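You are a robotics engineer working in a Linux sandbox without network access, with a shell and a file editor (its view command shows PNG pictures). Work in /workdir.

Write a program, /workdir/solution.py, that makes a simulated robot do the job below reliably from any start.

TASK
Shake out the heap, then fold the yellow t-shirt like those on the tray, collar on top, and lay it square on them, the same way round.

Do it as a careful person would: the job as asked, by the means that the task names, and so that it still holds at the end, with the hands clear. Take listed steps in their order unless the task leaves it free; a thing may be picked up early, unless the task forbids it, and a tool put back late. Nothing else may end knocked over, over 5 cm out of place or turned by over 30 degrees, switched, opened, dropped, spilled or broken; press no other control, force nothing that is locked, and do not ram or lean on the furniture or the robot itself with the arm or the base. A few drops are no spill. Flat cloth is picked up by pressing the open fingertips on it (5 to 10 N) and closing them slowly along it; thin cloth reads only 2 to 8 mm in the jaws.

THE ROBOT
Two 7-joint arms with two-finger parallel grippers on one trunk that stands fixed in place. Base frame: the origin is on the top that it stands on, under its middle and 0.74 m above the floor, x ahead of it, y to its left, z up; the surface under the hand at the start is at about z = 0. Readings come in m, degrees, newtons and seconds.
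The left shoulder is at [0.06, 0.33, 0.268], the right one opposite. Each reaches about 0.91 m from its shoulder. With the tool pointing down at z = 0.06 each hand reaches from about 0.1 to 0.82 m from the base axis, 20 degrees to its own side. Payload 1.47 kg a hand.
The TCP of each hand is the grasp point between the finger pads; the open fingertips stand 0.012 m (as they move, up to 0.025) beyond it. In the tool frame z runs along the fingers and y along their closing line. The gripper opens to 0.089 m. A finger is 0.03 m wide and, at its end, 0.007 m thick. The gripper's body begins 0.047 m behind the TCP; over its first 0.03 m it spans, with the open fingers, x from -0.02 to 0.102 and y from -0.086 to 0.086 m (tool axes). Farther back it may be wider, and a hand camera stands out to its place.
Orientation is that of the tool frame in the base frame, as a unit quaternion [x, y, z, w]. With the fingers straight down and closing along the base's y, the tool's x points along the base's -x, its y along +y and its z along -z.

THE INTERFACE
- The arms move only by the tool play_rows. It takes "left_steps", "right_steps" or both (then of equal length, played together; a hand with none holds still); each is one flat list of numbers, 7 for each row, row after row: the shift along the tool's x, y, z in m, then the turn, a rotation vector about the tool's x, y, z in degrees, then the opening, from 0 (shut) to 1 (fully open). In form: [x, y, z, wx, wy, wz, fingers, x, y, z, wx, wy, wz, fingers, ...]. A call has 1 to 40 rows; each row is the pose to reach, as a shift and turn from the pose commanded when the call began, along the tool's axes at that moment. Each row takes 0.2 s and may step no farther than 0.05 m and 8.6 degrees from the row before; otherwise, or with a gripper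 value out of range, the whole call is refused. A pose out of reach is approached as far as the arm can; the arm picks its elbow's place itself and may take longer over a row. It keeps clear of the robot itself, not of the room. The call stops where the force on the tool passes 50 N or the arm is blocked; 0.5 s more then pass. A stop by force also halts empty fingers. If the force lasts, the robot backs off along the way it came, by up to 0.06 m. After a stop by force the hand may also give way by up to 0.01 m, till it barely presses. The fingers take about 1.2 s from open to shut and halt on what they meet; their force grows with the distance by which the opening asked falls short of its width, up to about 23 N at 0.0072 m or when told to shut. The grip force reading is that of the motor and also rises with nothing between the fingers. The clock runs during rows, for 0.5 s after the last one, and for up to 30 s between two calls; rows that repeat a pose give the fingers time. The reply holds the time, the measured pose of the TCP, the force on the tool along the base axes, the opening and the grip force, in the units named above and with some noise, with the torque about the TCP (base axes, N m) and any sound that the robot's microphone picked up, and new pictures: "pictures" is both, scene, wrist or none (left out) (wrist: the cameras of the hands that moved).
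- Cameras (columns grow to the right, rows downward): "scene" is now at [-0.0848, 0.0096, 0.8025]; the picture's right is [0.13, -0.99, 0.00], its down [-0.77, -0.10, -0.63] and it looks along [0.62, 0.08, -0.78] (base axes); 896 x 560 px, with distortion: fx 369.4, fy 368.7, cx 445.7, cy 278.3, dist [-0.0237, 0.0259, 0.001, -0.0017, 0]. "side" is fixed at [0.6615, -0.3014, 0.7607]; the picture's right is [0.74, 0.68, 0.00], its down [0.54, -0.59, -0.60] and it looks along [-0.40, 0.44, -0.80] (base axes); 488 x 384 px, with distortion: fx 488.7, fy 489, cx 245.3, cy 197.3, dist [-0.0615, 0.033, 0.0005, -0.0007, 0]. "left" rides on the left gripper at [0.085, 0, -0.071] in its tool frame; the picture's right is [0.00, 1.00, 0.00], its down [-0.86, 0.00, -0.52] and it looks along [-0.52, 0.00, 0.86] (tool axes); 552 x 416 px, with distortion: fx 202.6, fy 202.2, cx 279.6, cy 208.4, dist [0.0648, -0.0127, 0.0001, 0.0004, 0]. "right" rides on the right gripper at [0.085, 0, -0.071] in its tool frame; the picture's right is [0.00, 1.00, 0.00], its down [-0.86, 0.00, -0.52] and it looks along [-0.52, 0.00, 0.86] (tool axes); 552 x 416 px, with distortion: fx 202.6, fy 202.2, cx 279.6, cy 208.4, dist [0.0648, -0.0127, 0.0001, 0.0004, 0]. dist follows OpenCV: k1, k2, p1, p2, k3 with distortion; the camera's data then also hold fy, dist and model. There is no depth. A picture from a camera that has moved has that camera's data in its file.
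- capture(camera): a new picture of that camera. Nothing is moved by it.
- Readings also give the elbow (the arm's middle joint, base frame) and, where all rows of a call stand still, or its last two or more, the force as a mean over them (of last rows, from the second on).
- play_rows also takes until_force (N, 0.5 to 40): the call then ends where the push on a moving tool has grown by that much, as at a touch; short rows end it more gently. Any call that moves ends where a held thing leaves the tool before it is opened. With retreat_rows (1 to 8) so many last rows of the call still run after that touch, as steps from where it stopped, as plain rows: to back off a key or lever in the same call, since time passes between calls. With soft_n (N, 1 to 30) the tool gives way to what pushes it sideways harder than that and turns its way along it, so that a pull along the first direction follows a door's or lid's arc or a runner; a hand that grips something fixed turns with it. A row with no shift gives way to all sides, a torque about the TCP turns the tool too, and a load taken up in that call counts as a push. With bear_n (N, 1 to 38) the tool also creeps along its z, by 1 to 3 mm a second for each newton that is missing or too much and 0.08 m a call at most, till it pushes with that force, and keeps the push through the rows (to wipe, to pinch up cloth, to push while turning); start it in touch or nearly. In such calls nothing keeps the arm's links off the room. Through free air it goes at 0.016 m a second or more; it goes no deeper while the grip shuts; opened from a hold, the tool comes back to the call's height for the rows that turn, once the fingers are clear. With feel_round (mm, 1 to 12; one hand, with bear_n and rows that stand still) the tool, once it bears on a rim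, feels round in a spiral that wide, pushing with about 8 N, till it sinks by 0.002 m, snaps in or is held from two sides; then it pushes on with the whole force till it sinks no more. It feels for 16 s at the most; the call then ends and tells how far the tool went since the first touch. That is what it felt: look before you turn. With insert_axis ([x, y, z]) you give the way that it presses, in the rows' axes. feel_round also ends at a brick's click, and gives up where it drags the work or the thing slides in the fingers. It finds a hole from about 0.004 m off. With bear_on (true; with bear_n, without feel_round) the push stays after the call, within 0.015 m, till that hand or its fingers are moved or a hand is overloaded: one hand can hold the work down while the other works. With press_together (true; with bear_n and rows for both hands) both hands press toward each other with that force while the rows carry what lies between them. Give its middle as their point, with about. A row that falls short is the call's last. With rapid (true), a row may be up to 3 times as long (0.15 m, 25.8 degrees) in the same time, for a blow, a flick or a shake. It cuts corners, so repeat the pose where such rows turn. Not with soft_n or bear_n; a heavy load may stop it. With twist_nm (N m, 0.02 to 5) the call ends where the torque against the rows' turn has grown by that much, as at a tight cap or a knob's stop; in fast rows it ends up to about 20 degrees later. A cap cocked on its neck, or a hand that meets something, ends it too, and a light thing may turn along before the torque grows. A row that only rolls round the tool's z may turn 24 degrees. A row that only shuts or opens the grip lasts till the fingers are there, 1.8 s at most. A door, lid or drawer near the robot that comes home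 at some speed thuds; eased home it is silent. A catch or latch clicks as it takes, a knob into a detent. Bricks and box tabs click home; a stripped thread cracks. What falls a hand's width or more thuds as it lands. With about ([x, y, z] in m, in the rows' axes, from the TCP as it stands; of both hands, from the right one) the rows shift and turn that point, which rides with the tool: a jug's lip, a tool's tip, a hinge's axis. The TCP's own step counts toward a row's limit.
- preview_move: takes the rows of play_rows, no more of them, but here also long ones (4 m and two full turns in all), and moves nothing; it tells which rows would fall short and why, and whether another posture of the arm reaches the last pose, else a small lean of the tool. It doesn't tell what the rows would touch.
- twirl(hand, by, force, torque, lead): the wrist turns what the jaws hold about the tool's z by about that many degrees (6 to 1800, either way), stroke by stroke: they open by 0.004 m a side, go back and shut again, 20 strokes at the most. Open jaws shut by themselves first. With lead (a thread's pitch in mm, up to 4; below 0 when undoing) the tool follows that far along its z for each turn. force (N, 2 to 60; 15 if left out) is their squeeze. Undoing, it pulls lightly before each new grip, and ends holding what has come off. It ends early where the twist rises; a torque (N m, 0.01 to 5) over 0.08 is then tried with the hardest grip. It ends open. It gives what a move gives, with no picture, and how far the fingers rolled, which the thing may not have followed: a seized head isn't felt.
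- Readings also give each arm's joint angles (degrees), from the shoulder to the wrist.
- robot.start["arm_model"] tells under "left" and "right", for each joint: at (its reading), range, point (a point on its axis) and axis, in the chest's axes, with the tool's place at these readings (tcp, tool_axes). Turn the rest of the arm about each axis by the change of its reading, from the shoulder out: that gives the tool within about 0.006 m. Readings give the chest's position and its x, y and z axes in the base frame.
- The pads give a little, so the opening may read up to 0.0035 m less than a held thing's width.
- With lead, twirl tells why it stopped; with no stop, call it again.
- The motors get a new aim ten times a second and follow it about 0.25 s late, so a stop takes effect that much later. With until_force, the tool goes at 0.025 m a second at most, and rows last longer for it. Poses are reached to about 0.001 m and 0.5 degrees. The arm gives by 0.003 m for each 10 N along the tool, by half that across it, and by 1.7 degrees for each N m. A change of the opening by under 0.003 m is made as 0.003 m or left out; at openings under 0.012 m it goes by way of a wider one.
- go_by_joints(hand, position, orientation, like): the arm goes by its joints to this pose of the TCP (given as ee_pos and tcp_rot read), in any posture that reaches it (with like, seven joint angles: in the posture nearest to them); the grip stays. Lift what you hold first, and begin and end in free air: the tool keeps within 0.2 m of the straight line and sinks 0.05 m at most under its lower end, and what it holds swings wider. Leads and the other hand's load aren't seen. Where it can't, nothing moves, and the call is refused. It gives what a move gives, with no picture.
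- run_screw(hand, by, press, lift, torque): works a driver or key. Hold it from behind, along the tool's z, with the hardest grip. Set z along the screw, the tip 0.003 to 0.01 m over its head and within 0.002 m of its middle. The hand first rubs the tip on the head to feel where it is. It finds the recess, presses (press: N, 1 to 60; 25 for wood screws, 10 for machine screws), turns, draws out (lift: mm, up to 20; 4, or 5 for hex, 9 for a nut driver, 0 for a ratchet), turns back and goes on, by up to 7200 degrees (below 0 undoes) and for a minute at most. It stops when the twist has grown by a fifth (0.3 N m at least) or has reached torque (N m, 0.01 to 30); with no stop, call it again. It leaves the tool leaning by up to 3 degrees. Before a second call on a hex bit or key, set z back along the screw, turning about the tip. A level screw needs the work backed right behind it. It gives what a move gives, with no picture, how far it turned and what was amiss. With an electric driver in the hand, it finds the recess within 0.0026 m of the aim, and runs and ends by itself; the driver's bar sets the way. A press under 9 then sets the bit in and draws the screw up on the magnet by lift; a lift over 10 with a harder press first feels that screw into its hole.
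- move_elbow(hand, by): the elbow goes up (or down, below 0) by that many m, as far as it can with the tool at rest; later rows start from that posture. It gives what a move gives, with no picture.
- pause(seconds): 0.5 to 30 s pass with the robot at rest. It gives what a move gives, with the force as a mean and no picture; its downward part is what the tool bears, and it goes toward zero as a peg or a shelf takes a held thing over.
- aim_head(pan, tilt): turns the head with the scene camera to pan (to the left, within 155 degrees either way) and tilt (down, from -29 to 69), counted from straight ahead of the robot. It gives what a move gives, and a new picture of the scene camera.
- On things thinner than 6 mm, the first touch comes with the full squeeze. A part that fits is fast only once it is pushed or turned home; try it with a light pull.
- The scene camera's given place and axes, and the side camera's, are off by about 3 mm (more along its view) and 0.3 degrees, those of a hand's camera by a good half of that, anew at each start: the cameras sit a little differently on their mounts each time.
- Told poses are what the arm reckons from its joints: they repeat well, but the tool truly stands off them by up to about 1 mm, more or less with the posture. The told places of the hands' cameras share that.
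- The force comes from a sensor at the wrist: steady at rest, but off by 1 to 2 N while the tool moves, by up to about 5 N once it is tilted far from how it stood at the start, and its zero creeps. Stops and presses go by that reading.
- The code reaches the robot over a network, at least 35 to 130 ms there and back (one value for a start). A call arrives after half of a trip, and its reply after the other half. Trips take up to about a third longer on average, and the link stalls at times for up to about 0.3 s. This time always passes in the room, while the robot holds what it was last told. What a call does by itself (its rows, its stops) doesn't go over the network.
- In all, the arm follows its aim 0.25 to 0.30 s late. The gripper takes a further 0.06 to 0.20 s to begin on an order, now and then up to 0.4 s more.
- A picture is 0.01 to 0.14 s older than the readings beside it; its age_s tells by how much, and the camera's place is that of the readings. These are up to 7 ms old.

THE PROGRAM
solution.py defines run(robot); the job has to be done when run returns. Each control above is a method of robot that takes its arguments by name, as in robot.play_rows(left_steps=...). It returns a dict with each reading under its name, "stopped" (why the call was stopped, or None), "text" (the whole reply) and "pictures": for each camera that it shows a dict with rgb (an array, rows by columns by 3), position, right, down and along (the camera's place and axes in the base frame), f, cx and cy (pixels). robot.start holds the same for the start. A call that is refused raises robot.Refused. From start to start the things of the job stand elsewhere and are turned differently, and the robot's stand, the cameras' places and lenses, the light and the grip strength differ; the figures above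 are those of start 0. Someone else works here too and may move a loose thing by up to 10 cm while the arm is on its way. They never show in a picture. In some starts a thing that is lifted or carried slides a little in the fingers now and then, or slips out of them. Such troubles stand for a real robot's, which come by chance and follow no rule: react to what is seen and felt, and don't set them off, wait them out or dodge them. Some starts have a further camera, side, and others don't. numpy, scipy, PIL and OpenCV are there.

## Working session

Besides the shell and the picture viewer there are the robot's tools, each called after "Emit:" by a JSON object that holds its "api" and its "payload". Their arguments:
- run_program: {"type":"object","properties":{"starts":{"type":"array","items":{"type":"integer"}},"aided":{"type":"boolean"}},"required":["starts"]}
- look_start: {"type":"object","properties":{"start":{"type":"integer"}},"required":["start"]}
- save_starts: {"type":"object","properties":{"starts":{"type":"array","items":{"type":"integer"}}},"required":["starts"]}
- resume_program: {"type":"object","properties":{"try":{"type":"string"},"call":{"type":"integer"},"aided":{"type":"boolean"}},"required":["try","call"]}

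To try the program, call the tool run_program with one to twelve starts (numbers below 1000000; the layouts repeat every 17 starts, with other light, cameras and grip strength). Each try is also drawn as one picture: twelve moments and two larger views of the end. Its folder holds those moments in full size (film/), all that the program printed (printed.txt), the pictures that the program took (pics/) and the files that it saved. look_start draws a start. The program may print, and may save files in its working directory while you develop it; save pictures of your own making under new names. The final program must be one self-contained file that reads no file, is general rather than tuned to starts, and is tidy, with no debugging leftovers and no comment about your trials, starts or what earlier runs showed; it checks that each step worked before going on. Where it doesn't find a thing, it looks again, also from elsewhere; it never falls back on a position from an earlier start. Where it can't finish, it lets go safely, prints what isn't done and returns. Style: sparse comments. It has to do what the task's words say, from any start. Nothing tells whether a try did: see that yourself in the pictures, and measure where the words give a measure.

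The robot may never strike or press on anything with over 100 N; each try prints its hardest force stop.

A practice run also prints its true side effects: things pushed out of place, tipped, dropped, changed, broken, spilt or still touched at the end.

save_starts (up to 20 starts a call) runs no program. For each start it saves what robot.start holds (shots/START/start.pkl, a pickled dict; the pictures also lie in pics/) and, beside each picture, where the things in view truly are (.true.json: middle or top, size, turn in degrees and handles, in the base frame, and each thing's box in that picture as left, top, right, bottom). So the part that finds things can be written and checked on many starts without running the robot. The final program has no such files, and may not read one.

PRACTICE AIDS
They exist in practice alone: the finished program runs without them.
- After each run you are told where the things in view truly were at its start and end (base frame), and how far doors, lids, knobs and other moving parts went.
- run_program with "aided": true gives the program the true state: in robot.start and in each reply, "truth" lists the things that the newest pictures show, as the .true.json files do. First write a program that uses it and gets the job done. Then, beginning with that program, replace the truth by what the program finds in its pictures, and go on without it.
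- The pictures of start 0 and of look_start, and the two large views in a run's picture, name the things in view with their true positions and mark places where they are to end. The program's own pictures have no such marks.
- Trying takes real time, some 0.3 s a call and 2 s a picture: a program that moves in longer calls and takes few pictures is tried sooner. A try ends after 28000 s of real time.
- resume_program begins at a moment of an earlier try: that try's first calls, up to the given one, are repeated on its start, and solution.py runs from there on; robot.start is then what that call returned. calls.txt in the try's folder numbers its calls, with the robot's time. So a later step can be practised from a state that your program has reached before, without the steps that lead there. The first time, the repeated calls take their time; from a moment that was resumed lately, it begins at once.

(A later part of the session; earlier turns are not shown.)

View /workdir/pics/m0.png

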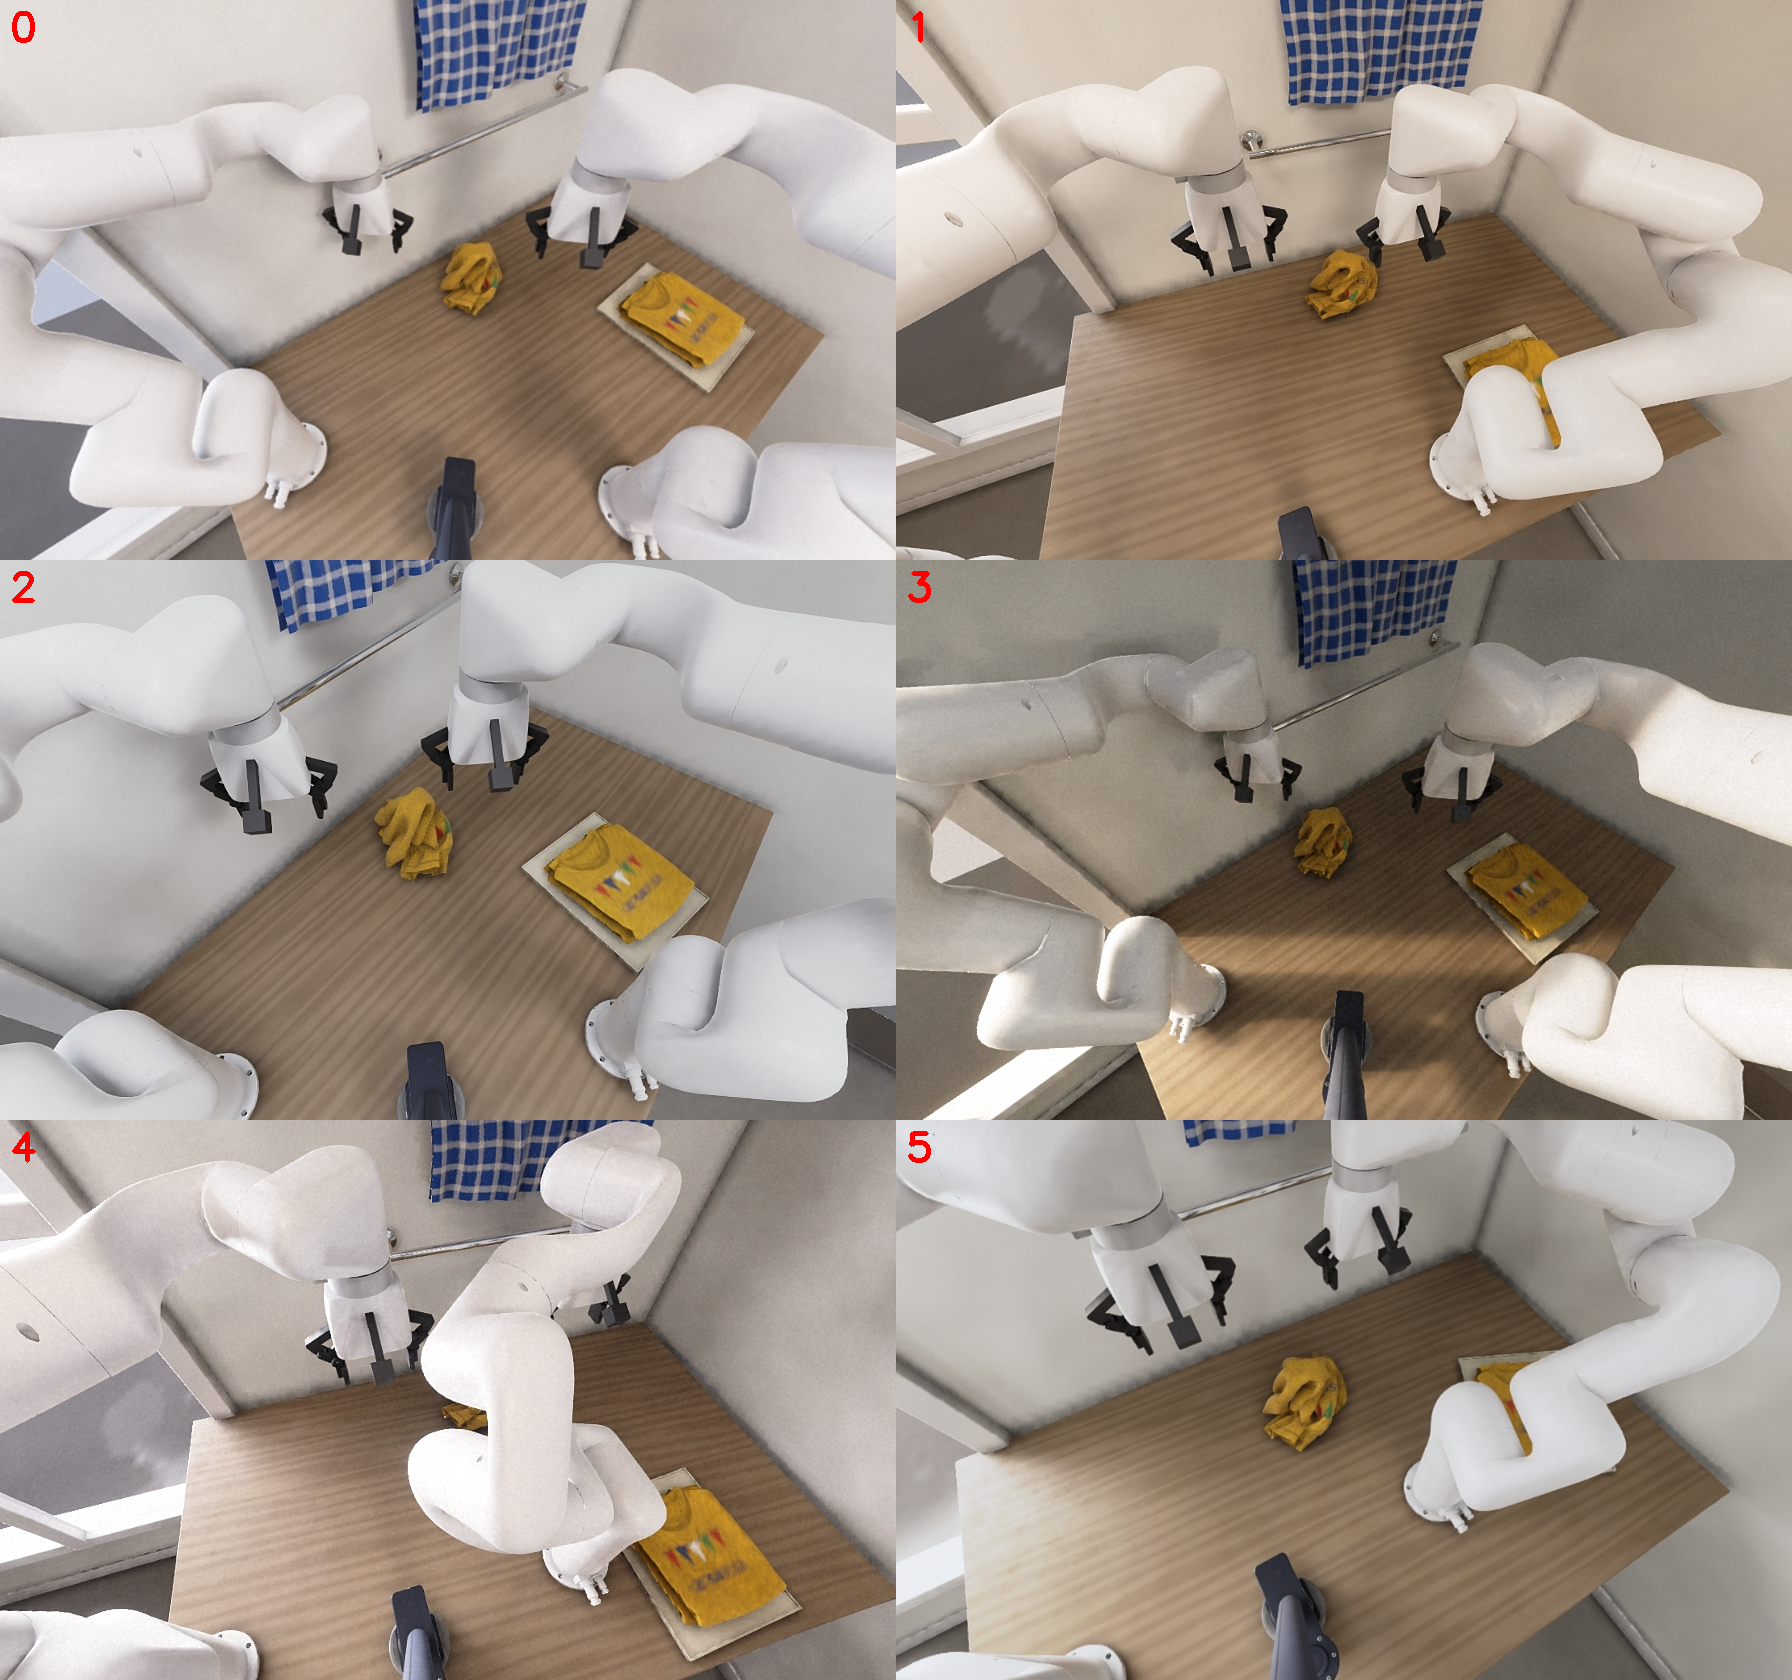

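View /workdir/pics/m1.png

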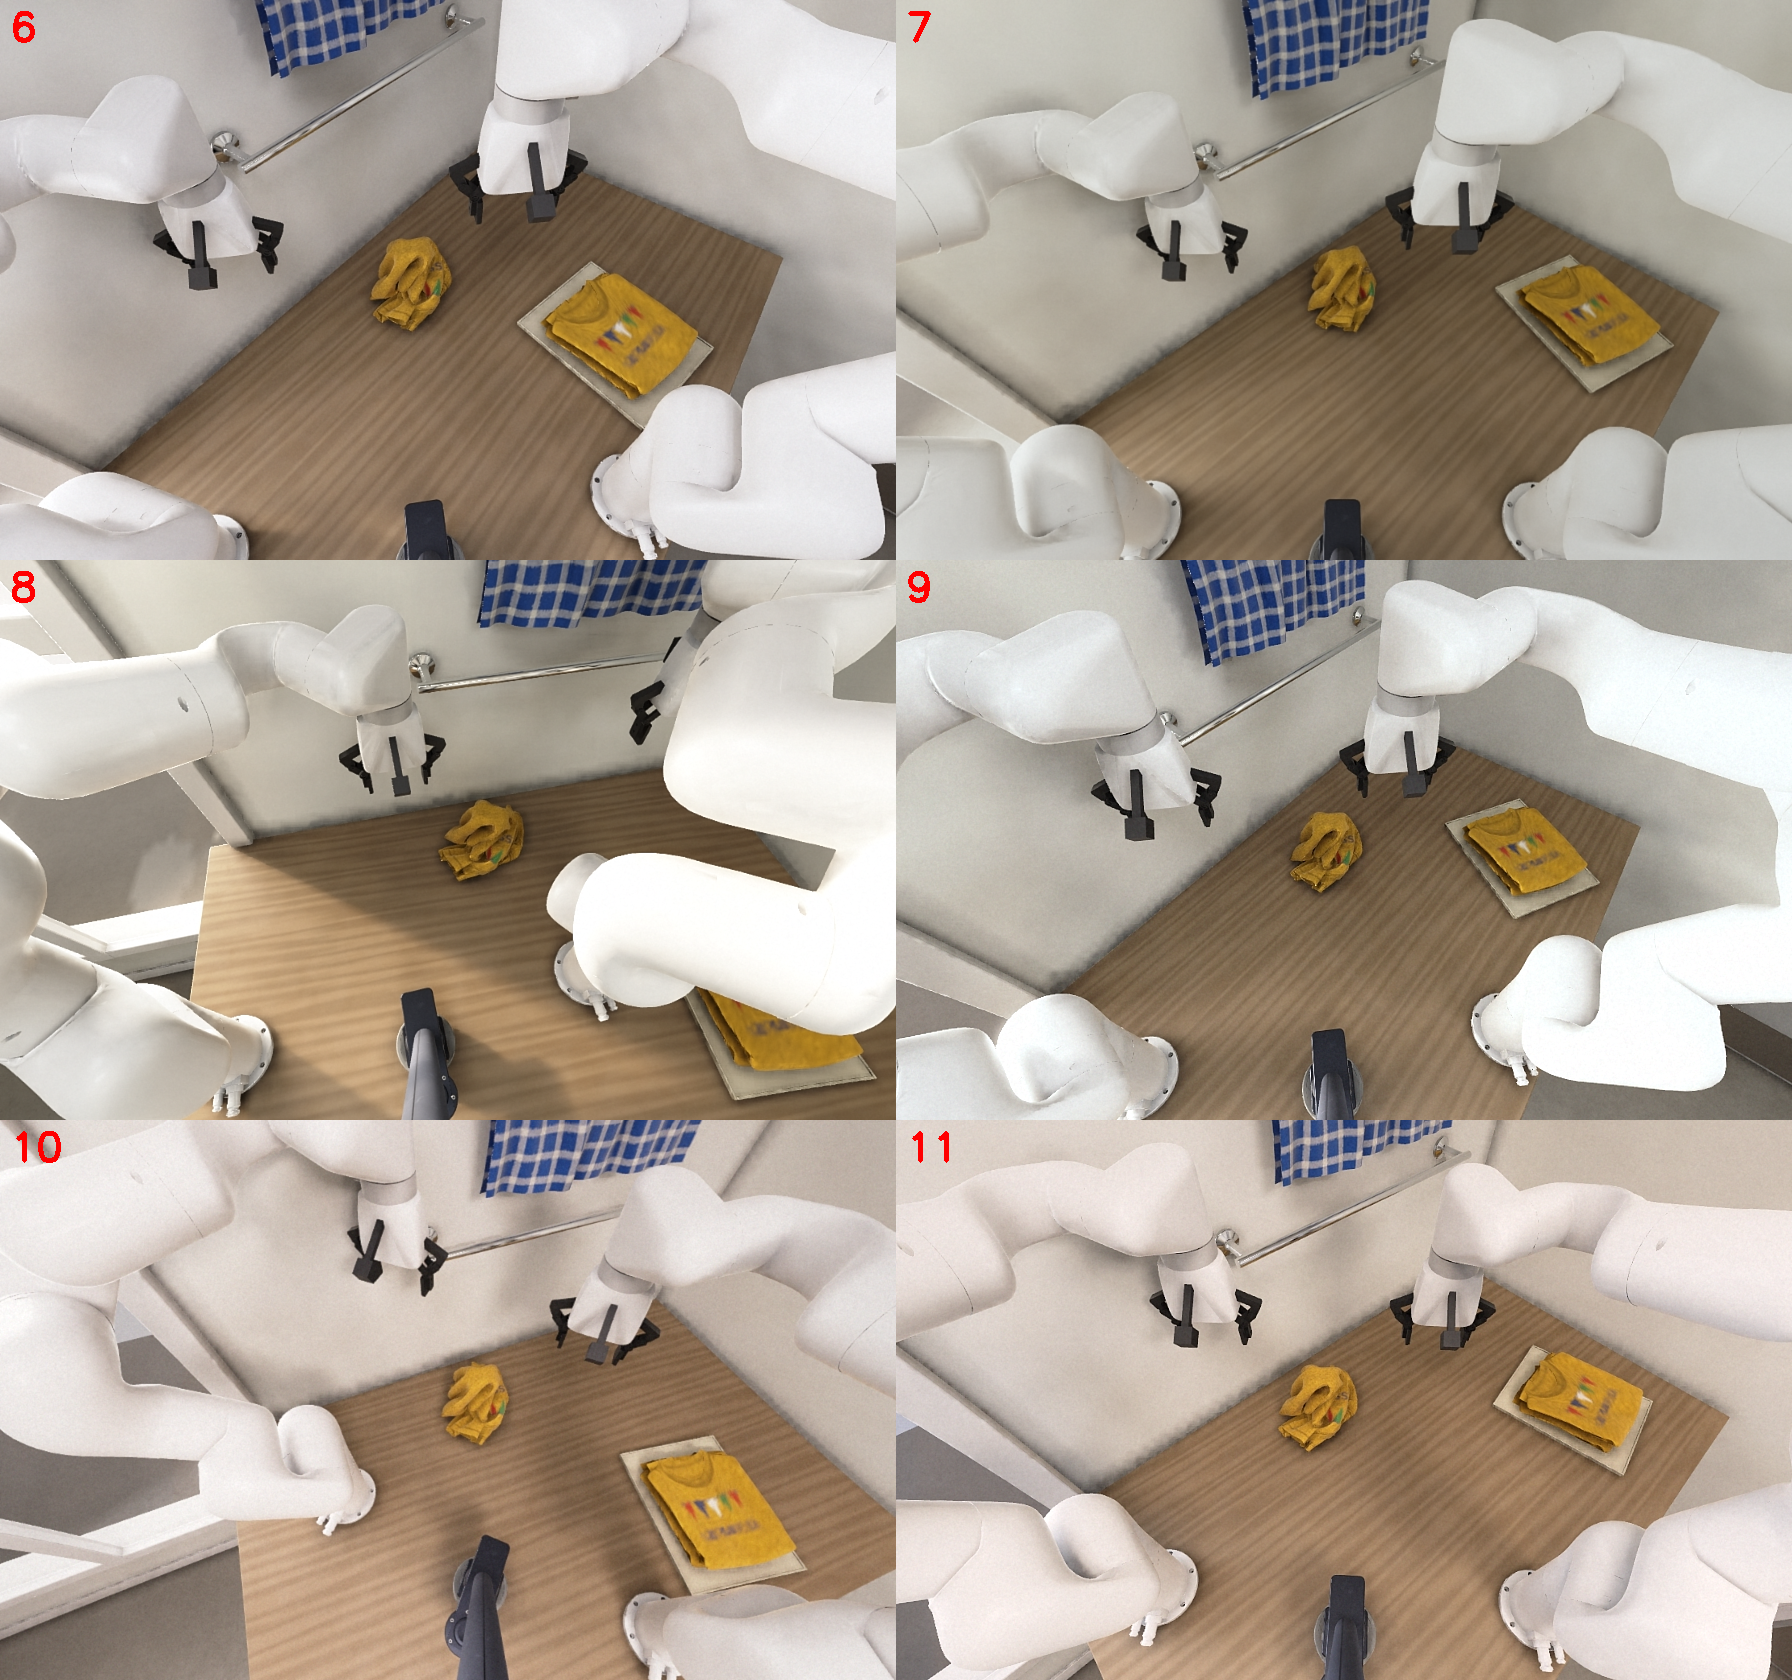

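View /workdir/pics/m2.png

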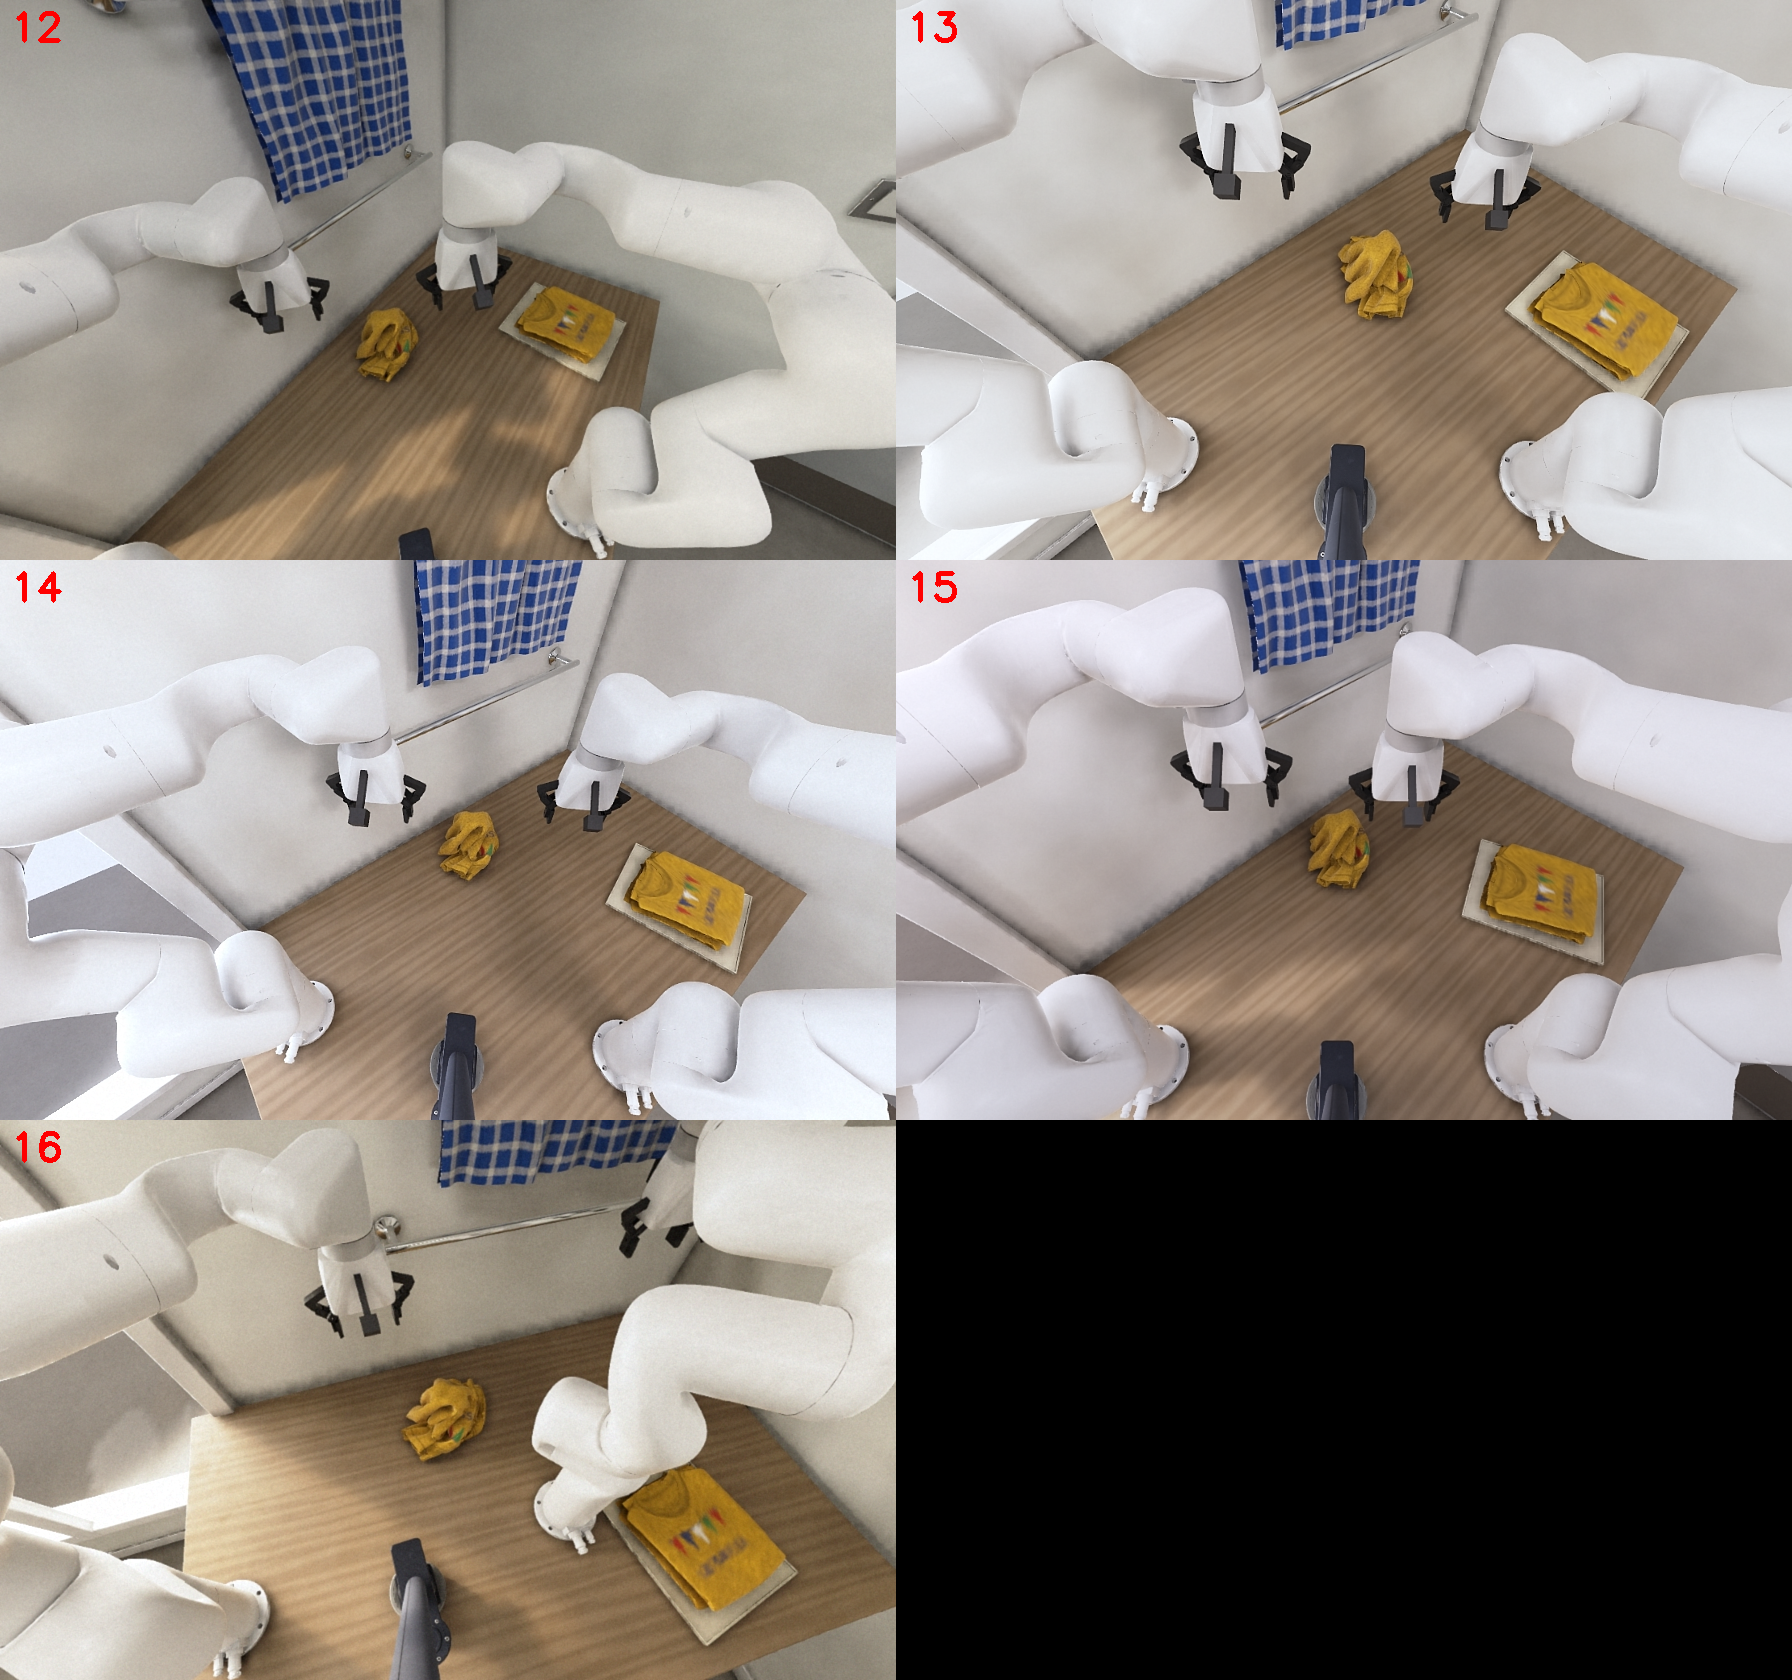

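```bash
cd /workdir; cat > geo.py <<'E'
import numpy as np,cv2,pickle,json
def project(p,X):
    X=np.asarray(X,float)
    d=X-np.array(p['position'])
    z=d@np.array(p['along']); zz=np.maximum(z,1e-3)
    x=d@np.array(p['right'])/zz; y=d@np.array(p['down'])/zz
    k1,k2,p1,p2,k3=p['dist']
    r2=x*x+y*y; r2c=np.minimum(r2,3.5)
    s=1+k1*r2c+k2*r2c**2+k3*r2c**3
    u=x*s+2*p1*x*y+p2*(r2+2*x*x); v=y*s+p1*(r2+2*y*y)+2*p2*x*y
    u=np.where((z>0.01)&(r2<3.5),u*p['f']+p['cx'],-1e4); v=v*p['fy']+p['cy']
    return np.stack([u,v],-1)
def ortho(p,x0=-0.5,x1=1.1,y0=-1.1,y1=0.7,res=0.003,z=0.0):
    xs=np.arange(x1,x0,-res); ys=np.arange(y1,y0,-res)
    X,Y=np.meshgrid(xs,ys,indexing='ij')
    uv=project(p,np.stack([X,Y,np.full_like(X,z)],-1)).astype(np.float32)
    return cv2.remap(p['rgb'],uv[...,0],uv[...,1],cv2.INTER_CUBIC)
def ray(p,uv):
    uv=np.asarray(uv,float).reshape(-1,1,2)
    K=np.array([[p['f'],0,p['cx']],[0,p['fy'],p['cy']],[0,0,1]])
    n=cv2.undistortPointsIter(uv,K,np.array(p['dist'],float),None,None,(3,50,1e-9)).reshape(-1,2)
    return n[:,:1]*np.array(p['right'])+n[:,1:]*np.array(p['down'])+np.array(p['along'])
def onplane(p,uv,z=0):
    r=ray(p,uv); o=np.array(p['position'])
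    return o+r*((z-o[2])/r[:,2:3])
def loadpic(path):
    p=json.load(open(path.replace('.png','.json')))
    p['rgb']=cv2.imread(path)[:,:,::-1].copy()
    return p
E
python3 - <<'E'
import json,glob,pickle
from geo import *
ims=[]
for i in range(17):
    seen={}
    for f in glob.glob(f'shots/{i}/pics/*.true.json'):
        for t in json.load(open(f))['things']:
            t.pop('box',None)
            seen[json.dumps(t)]=t
    d=pickle.load(open(f'shots/{i}/start.pkl','rb'))
    print('---',i,d['left_ee_pos'],d['right_ee_pos'],d['left_joint angles'],d['right_joint angles'],d['pictures']['scene']['f'],d['pictures']['scene']['position'],d['pictures']['left']['f'],d['pictures']['side']['position'])
    for t in seen.values():
        if t['name']=='yellow t-shirt': print('  heap',t['centre'],t['neck'],t['own_corners'],t['top_z'])
        elif t['name']=='tea towel': pass
        else: print('  ',t['name'],t['centre'],t.get('size'),t.get('yaw'))
    im=ortho(d['pictures']['scene'],res=0.004)[:,:,::-1].copy()
    for (x,y) in [(0,0),(0.06,0.33),(0.06,-0.33)]:
        cv2.circle(im,(int((0.7-y)/0.004),int((1.1-x)/0.004)),16,(0,0,255),1)
    cv2.putText(im,str(i),(10,40),0,1.3,(0,0,255),3)
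    ims.append(im)
ims+= [np.zeros_like(ims[0])]*3
cv2.imwrite('pics/o.png',np.vstack([np.hstack(ims[4*j:4*j+4]) for j in range(5)]))
E
```

```text
--- 0 [0.4092, 0.2155, 0.2767] [0.3622, -0.1484, 0.3506] [70.9, -31.0, -43.1, 129.1, -21.3, 75.6, -142.3] [61.4, -26.9, -23.1, 120.1, -10.3, 85.0, -138.6] 369.4 [-0.0848  0.0096  0.8025] 202.6 [ 0.6615 -0.3014  0.7607]
  heap [0.56, 0.013, 0.038] [0.454, -0.002, 0.001] [[0.63, 0.061, 0.002], [0.575, -0.01, 0.002], [0.48, 0.076, 0.001], [0.653, -0.003, 0.001]] 0.135
--- 1 [0.3909, -0.022, 0.3722] [0.3538, -0.2979, 0.3307] [40.7, 1.8, 6.2, 91.2, -0.2, 87.1, -133.1] [69.8, -52.9, -38.6, 129.6, -30.0, 95.6, -139.1] 386.2 [-0.0853 -0.0276  0.8082] 202.6 [ 0.6294 -0.6648  0.6478]
  heap [0.571, -0.273, 0.038] [0.497, -0.195, 0.001] [[0.651, -0.302, 0.002], [0.561, -0.299, 0.002], [0.576, -0.172, 0.001], [0.611, -0.359, 0.001]] 0.135
   folded yellow t-shirt [0.137, -0.548, 0.039] [0.215, 0.244, 0.021] -87.0
   folded yellow t-shirt [0.147, -0.541, 0.018] [0.215, 0.244, 0.021] -89.0
--- 2 [0.3566, 0.1612, 0.3239] [0.3716, -0.1229, 0.3409] [38.6, -27.0, -7.1, 126.6, -3.2, 80.4, -147.1] [55.4, -21.4, -17.6, 118.5, -6.5, 82.0, -140.2] 445.3 [-0.0863 -0.0099  0.8005] 202.6 [ 0.8419 -0.3156  0.5999]
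  heap [0.532, -0.021, 0.038] [0.437, -0.071, 0.001] [[0.581, 0.048, 0.002], [0.554, -0.038, 0.002], [0.436, 0.011, 0.001], [0.625, -0.005, 0.001]] 0.135
   folded yellow t-shirt [0.352, -0.426, 0.039] [0.215, 0.244, 0.021] -57.0
   folded yellow t-shirt [0.36, -0.421, 0.018] [0.215, 0.244, 0.021] -60.0
--- 3 [0.4123, 0.2107, 0.2843] [0.3626, -0.1476, 0.3247] [71.1, -29.8, -42.7, 127.4, -20.4, 76.4, -142.6] [58.7, -26.7, -21.7, 124.5, -9.7, 80.7, -139.3] 341.0 [-0.086   0.0065  0.8004] 202.6 [ 0.8184 -0.298   0.5991]
  heap [0.492, 0.102, 0.038] [0.387, 0.078, 0.001] [[0.555, 0.162, 0.002], [0.508, 0.08, 0.002], [0.407, 0.158, 0.001], [0.586, 0.093, 0.001]] 0.135
   folded yellow t-shirt [0.378, -0.43, 0.039] [0.215, 0.244, 0.021] -51.0
   folded yellow t-shirt [0.386, -0.426, 0.018] [0.215, 0.244, 0.021] -54.0
   cream parts tray [0.381, -0.425, 0.006] [0.245, 0.3, 0.011] -52.0
--- 4 [0.3187, -0.0376, 0.3786] [0.3482, -0.3737, 0.36] [35.8, -5.1, 17.9, 97.6, 1.6, 87.3, -126.3] [-87.6, -60.9, 39.7, 123.3, 35.8, 107.4, 126.4] 391.4 [-0.0881 -0.0216  0.8014] 202.6 [0.3955 0.3863 0.5669]
  heap [0.481, -0.291, 0.038] [0.402, -0.219, 0.001] [[0.564, -0.313, 0.002], [0.473, -0.317, 0.002], [0.479, -0.189, 0.001], [0.529, -0.373, 0.001]] 0.135
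--- 5 [0.3186, -0.0328, 0.3785] [0.3437, -0.3099, 0.3364] [35.8, -5.9, 17.4, 98.4, 1.8, 87.2, -126.9] [71.4, -57.2, -38.1, 129.5, -31.7, 99.5, -137.5] 428.7 [-0.0999 -0.0336  0.7938] 202.6 [-0.1336 -0.3938  0.6624]
  heap [0.36, -0.205, 0.038] [0.269, -0.146, 0.001] [[0.444, -0.213, 0.002], [0.356, -0.232, 0.002], [0.34, -0.105, 0.001], [0.42, -0.277, 0.001]] 0.135
--- 6 [0.3978, 0.2372, 0.2748] [0.3565, -0.1618, 0.3773] [25.7, -25.1, -8.7, 133.1, -3.9, 71.7, -160.9] [61.0, -28.5, -22.7, 116.7, -10.6, 89.9, -139.1] 466.2 [-0.0852 -0.0106  0.8021] 202.6 [ 0.7569 -0.4266  0.6015]
  heap [0.536, -0.026, 0.038] [0.428, -0.015, 0.001] [[0.617, 0.007, 0.002], [0.544, -0.052, 0.002], [0.473, 0.054, 0.001], [0.622, -0.064, 0.001]] 0.135
   folded yellow t-shirt [0.346, -0.415, 0.039] [0.215, 0.244, 0.021] -55.0
   folded yellow t-shirt [0.356, -0.411, 0.018] [0.215, 0.244, 0.021] -58.0
   cream parts tray [0.349, -0.41, 0.006] [0.245, 0.3, 0.011] -56.0
--- 7 [0.3972, 0.2361, 0.2702] [0.3651, -0.1414, 0.3638] [57.1, -30.6, -34.4, 133.0, -17.3, 73.9, -148.2] [59.7, -24.8, -21.4, 116.7, -8.8, 86.6, -139.4] 424.2 [-8.280e-02  3.000e-04  8.044e-01] 202.6 [ 0.8094 -0.4007  0.543 ]
  heap [0.551, -0.001, 0.038] [0.446, -0.027, 0.001] [[0.614, 0.056, 0.002], [0.568, -0.022, 0.002], [0.465, 0.054, 0.001], [0.645, -0.007, 0.001]] 0.135
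--- 8 [0.3903, -0.0346, 0.276] [0.3087, -0.4574, 0.3784] [42.9, 2.8, 5.1, 105.7, -0.3, 71.5, -131.9] [-52.3, -39.3, 15.5, 124.4, 9.9, 93.8, 140.5] 397.7 [-0.0909 -0.0155  0.7961] 202.6 [-0.0823 -0.556   0.757 ]
  heap [0.394, -0.218, 0.038] [0.316, -0.144, 0.001] [[0.476, -0.241, 0.002], [0.386, -0.244, 0.002], [0.393, -0.116, 0.001], [0.44, -0.301, 0.001]] 0.135
--- 9 [0.3369, 0.1992, 0.3569] [0.3652, -0.1408, 0.3621] [51.6, -35.3, -18.1, 125.4, -10.3, 88.6, -143.0] [59.7, -24.9, -21.4, 117.1, -8.8, 86.2, -139.3] 395.1 [-0.0851 -0.0091  0.8021] 202.6 [ 0.0096 -0.3176  0.6976]
  heap [0.51, -0.041, 0.038] [0.405, -0.016, 0.001] [[0.595, -0.021, 0.002], [0.516, -0.068, 0.002], [0.458, 0.047, 0.001], [0.591, -0.09, 0.001]] 0.135
--- 10 [0.3513, 0.301, 0.3784] [0.3899, -0.0381, 0.3124] [45.0, -39.9, -24.5, 122.5, -15.5, 94.6, -155.7] [36.5, -7.7, 4.6, 111.4, 0.7, 76.3, -139.0] 364.6 [-0.0955  0.0269  0.795 ] 202.6 [ 0.535  -0.4554  0.6183]
  heap [0.397, 0.15, 0.038] [0.301, 0.103, 0.001] [[0.449, 0.218, 0.002], [0.419, 0.133, 0.002], [0.302, 0.185, 0.001], [0.491, 0.163, 0.001]] 0.135
--- 11 [0.3966, 0.2381, 0.3055] [0.4427, -0.1335, 0.2751] [45.8, -28.3, -24.3, 128.2, -11.5, 78.2, -153.6] [57.4, -10.3, -28.1, 118.9, -5.1, 70.4, -148.6] 410.4 [-0.0865  0.004   0.7995] 202.6 [ 0.726  -0.4015  0.6078]
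  heap [0.467, 0.079, 0.038] [0.36, 0.093, 0.001] [[0.547, 0.109, 0.002], [0.475, 0.054, 0.002], [0.406, 0.161, 0.001], [0.552, 0.04, 0.001]] 0.135
--- 12 [0.434, 0.16, 0.2972] [0.356, -0.1643, 0.3481] [48.7, -14.3, -21.7, 119.3, -5.5, 74.1, -150.9] [61.2, -30.1, -23.6, 122.5, -11.6, 85.5, -138.6] 351.8 [-0.0794 -0.0209  0.8147] 202.6 [ 0.7659 -0.1624  0.7615]
  heap [0.546, -0.012, 0.038] [0.439, 0.001, 0.001] [[0.626, 0.018, 0.002], [0.554, -0.038, 0.002], [0.485, 0.069, 0.001], [0.631, -0.052, 0.001]] 0.135
--- 13 [0.3583, 0.1565, 0.378] [0.4217, -0.1918, 0.2797] [59.2, -27.1, -21.2, 115.9, -9.5, 89.7, -139.9] [65.8, -23.2, -38.4, 125.9, -14.8, 73.1, -145.8] 416.9 [-0.0881  0.0047  0.7976] 202.6 [ 0.8584 -0.3686  0.5814]
  heap [0.474, -0.042, 0.038] [0.38, -0.095, 0.001] [[0.52, 0.03, 0.002], [0.496, -0.057, 0.002], [0.376, -0.013, 0.001], [0.566, -0.022, 0.001]] 0.135
   folded yellow t-shirt [0.385, -0.527, 0.039] [0.215, 0.244, 0.021] -43.0
   folded yellow t-shirt [0.388, -0.517, 0.018] [0.215, 0.244, 0.021] -45.0
   cream parts tray [0.387, -0.521, 0.006] [0.245, 0.3, 0.011] -44.0
--- 14 [0.3463, 0.182, 0.3402] [0.4227, -0.1883, 0.2896] [51.1, -32.3, -17.4, 126.5, -9.2, 84.5, -142.8] [65.9, -22.6, -37.8, 124.0, -14.2, 74.7, -146.0] 350.2 [-0.0842  0.0087  0.8031] 202.6 [ 0.7529 -0.4635  0.5562]
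  heap [0.548, 0.015, 0.038] [0.44, 0.009, 0.001] [[0.621, 0.058, 0.002], [0.561, -0.009, 0.002], [0.473, 0.085, 0.001], [0.639, -0.008, 0.001]] 0.135
   folded yellow t-shirt [0.431, -0.542, 0.039] [0.215, 0.244, 0.021] -29.0
   folded yellow t-shirt [0.429, -0.526, 0.018] [0.215, 0.244, 0.021] -31.0
--- 15 [0.3616, 0.1506, 0.3785] [0.378, -0.1033, 0.3282] [48.5, -24.5, -13.3, 115.2, -5.5, 88.7, -143.5] [52.5, -17.9, -14.4, 118.0, -4.4, 79.4, -140.4] 398.1 [-8.240e-02 -3.000e-04  8.026e-01] 202.6 [ 0.7474 -0.3926  0.6324]
  heap [0.544, -0.004, 0.038] [0.442, -0.037, 0.001] [[0.605, 0.056, 0.002], [0.563, -0.023, 0.002], [0.455, 0.045, 0.001], [0.639, -0.003, 0.001]] 0.135
--- 16 [0.3899, -0.0356, 0.322] [0.3714, -0.5521, 0.3787] [43.5, 2.6, 4.6, 98.5, -0.2, 79.0, -131.9] [-50.5, -18.2, 12.1, 110.2, 3.8, 87.6, 140.8] 383.7 [-0.0936 -0.0208  0.7946] 202.6 [ 0.0475 -0.7407  0.8026]
  heap [0.338, -0.163, 0.038] [0.26, -0.089, 0.001] [[0.421, -0.175, 0.002], [0.329, -0.189, 0.002], [0.338, -0.061, 0.001], [0.383, -0.246, 0.001]] 0.134
```

View /workdir/pics/o.png

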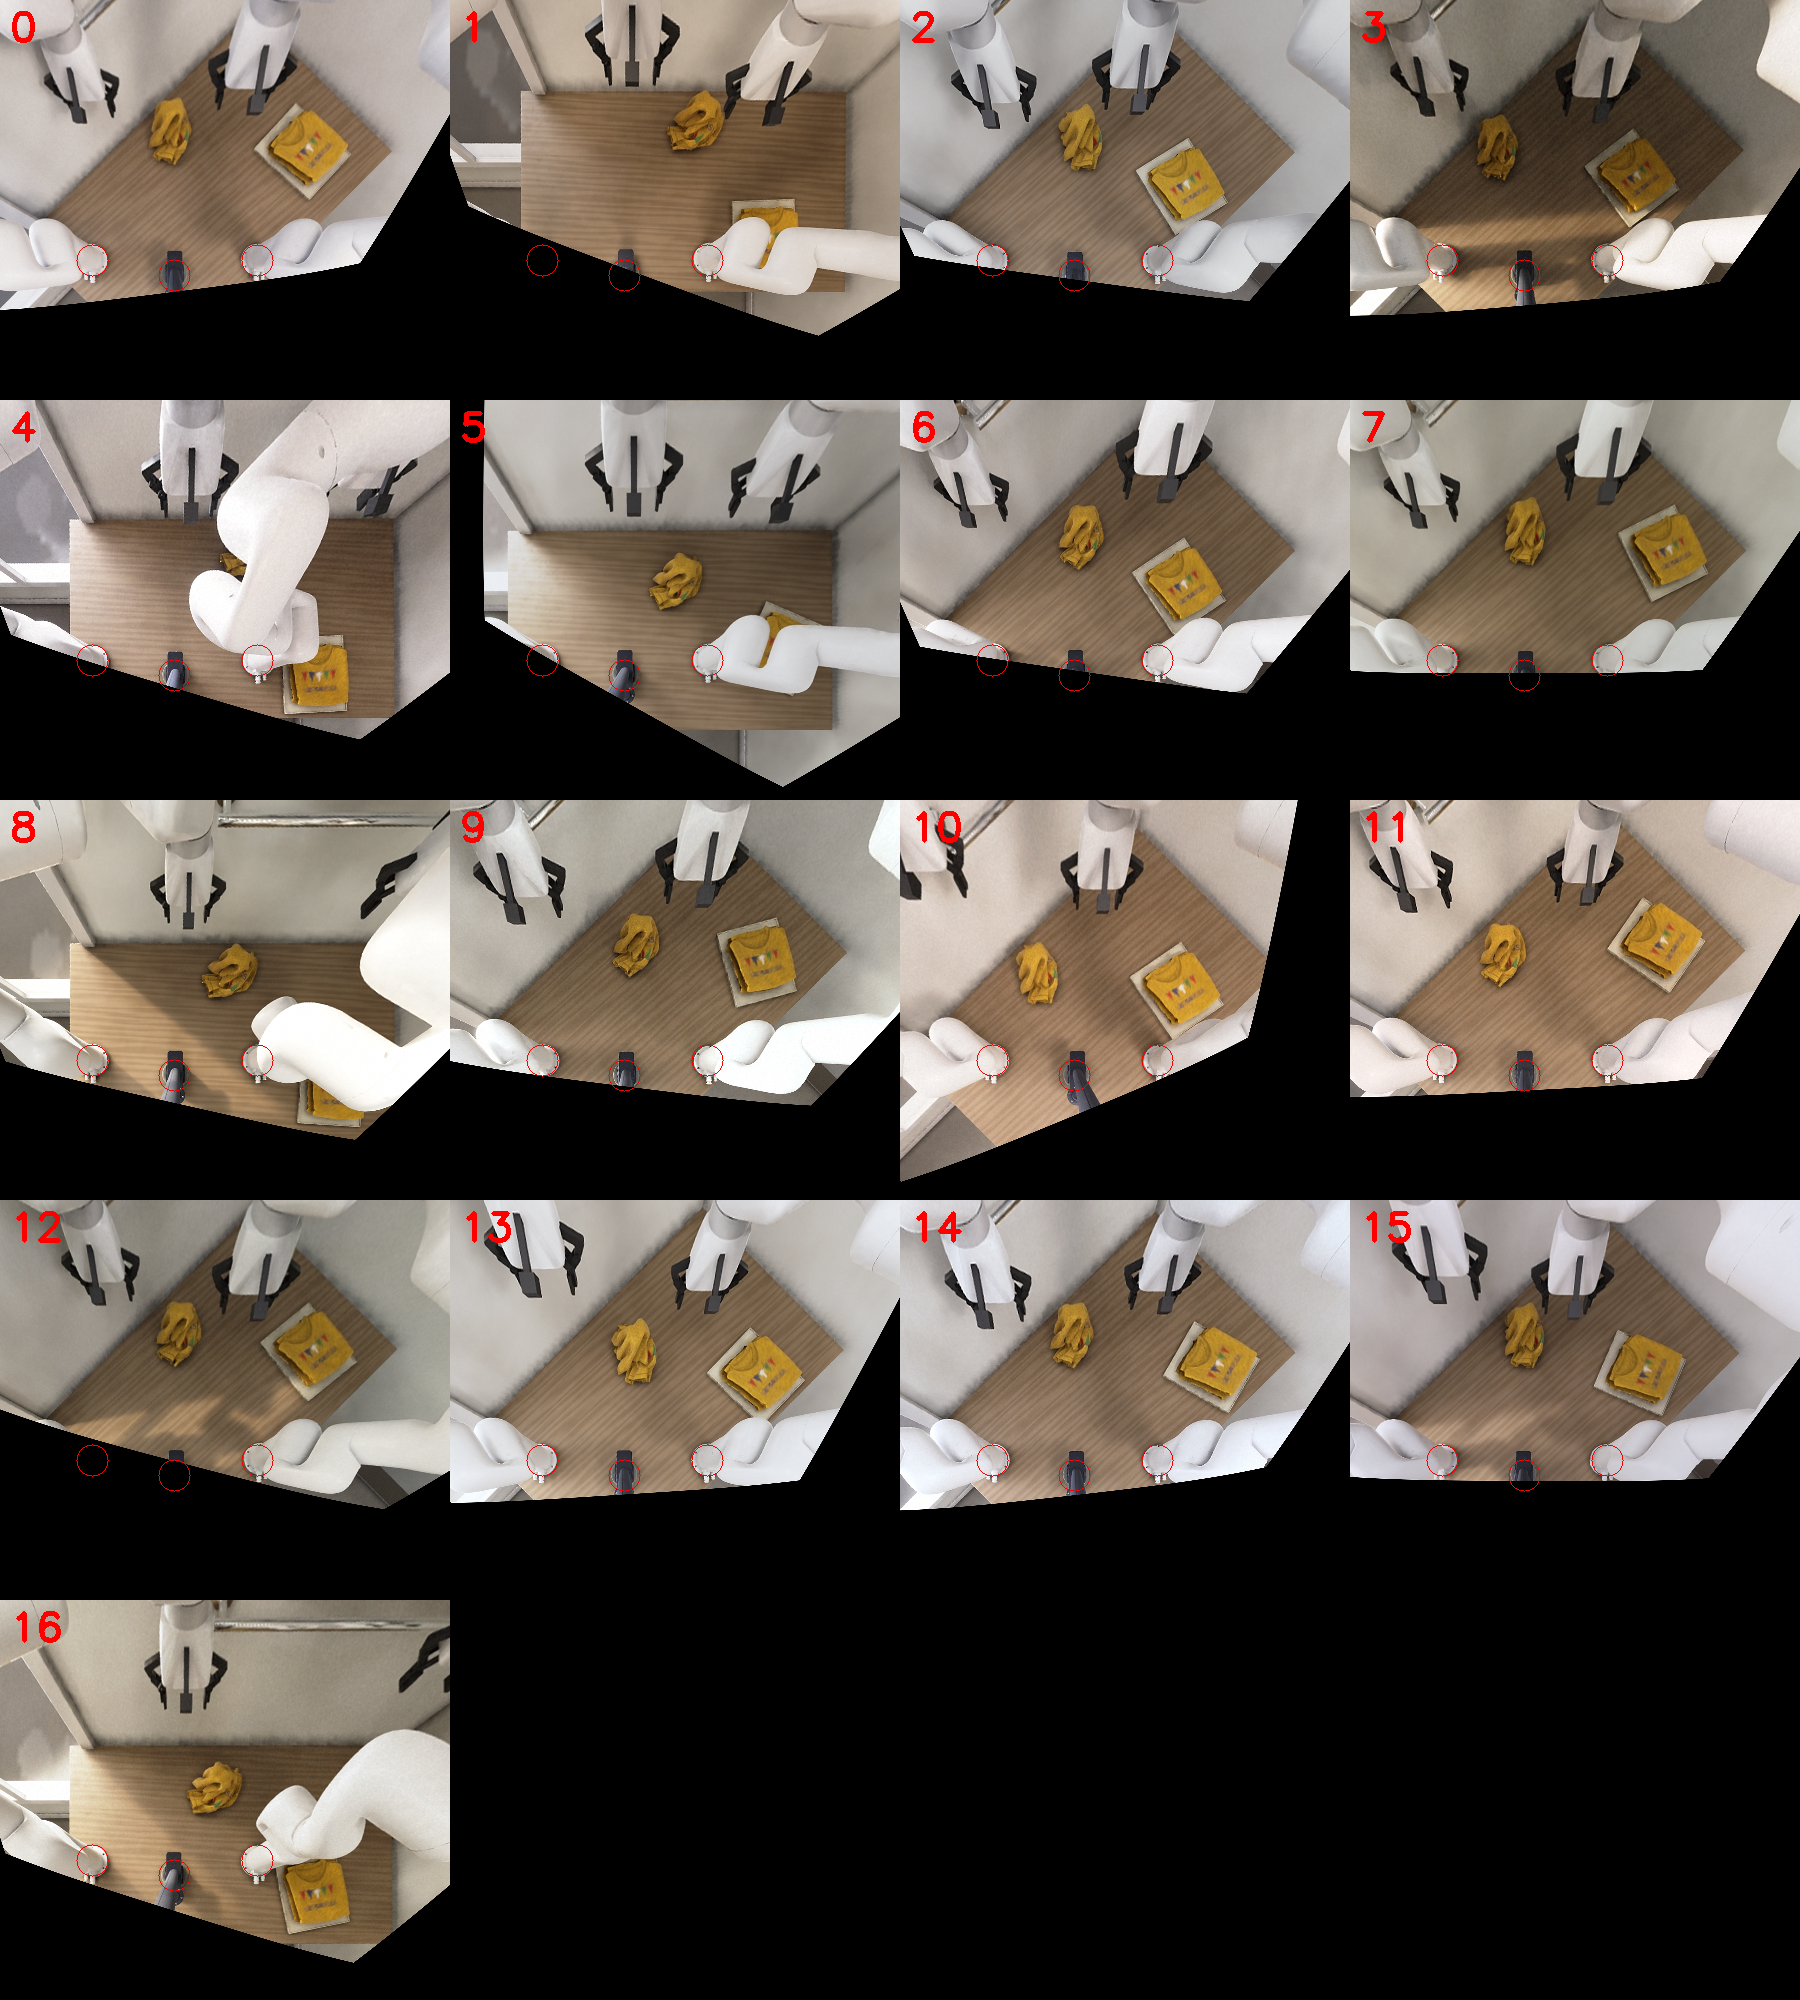

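```bash
cd /workdir; cat > solution.py <<'E'
import time, os
import numpy as np
from scipy.spatial.transform import Rotation as Rot, Slerp

def down(yaw=0.0):
    return Rot.from_euler('z', yaw, degrees=True) * Rot.from_quat([0, 1, 0, 0])

class Bot:
    def __init__(s, robot):
        s.r = robot
        s.last = robot.start
        s.pos, s.rot, s.grip = {}, {}, {}
        for h in ('left', 'right'):
            s.sync(h)
            s.grip[h] = float(np.clip(s.last[h + '_gripper_width'] / 0.0887, 0, 1))
    def sync(s, h):
        s.pos[h] = np.array(s.last[h + '_ee_pos'], float)
        s.rot[h] = Rot.from_quat(s.last[h + '_tcp_rot'])
    def move(s, h, p=None, r=None, g=None, step=0.045, hold=0, **kw):
        p = s.pos[h] if p is None else np.array(p, float)
        r = s.rot[h] if r is None else r
        g = s.grip[h] if g is None else g
        rv = (s.rot[h].inv() * r).as_rotvec(degrees=True)
        d = s.rot[h].inv().apply(p - s.pos[h])
        n = int(max(1, np.ceil(np.linalg.norm(d) / step), np.ceil(np.linalg.norm(rv) / 8)))
        rows = []
        for i in list(range(1, n + 1)) + [n] * hold:
            rows += [float(v) for v in np.r_[d * i / n, rv * i / n, g]]
        t0 = time.time()
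        s.last = s.r.play_rows(**{h + '_steps': rows}, **kw)
        s.pos[h], s.rot[h], s.grip[h] = p, r, g
        print('move', h, p, 'real', round(time.time() - t0, 1), 'sim', s.last['t'], s.last['stopped'], s.last[h + '_ee_pos'], s.last[h + '_force'], s.last[h + '_gripper_width'])
        if s.last['stopped']:
            s.sync(h)
        return s.last

def run(robot):
    print(os.getcwd(), os.listdir('.'), os.path.exists('/workdir/geo.py'), [m for m in dir(robot) if not m.startswith('_')])
    print(robot.start.get('truth'))
    b = Bot(robot)
    b.move('left', [0.25, 0.2, 0.35])
    b.move('right', [0.47, -0.52, 0.15], down(-40), pictures='both')
    print(b.last['text'])
    print(b.last.get('truth'))
    b.move('right', [0.52, 0.0, 0.2], down(-45), pictures='wrist')
    b.move('right', [0.54, 0.01, 0.085], pictures='wrist')
    b.move('right', g=0, hold=3)
    b.move('right', [0.42, -0.05, 0.3], pictures='both')
    b.move('right', [0.36, -0.05, 0.62], hold=5, pictures='both')
    print(b.last.get('truth'))
    t0 = time.time()
    robot.capture(camera='left'); robot.capture(camera='side')
    print(time.time() - t0)
    t0 = time.time()
    r = robot.aim_head(pan=0, tilt=40)
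    print(time.time() - t0, r['text'])
    t0 = time.time()
    r = robot.pause(seconds=5)
    print(time.time() - t0, r['text'])
E
```

```text
(no output)
```

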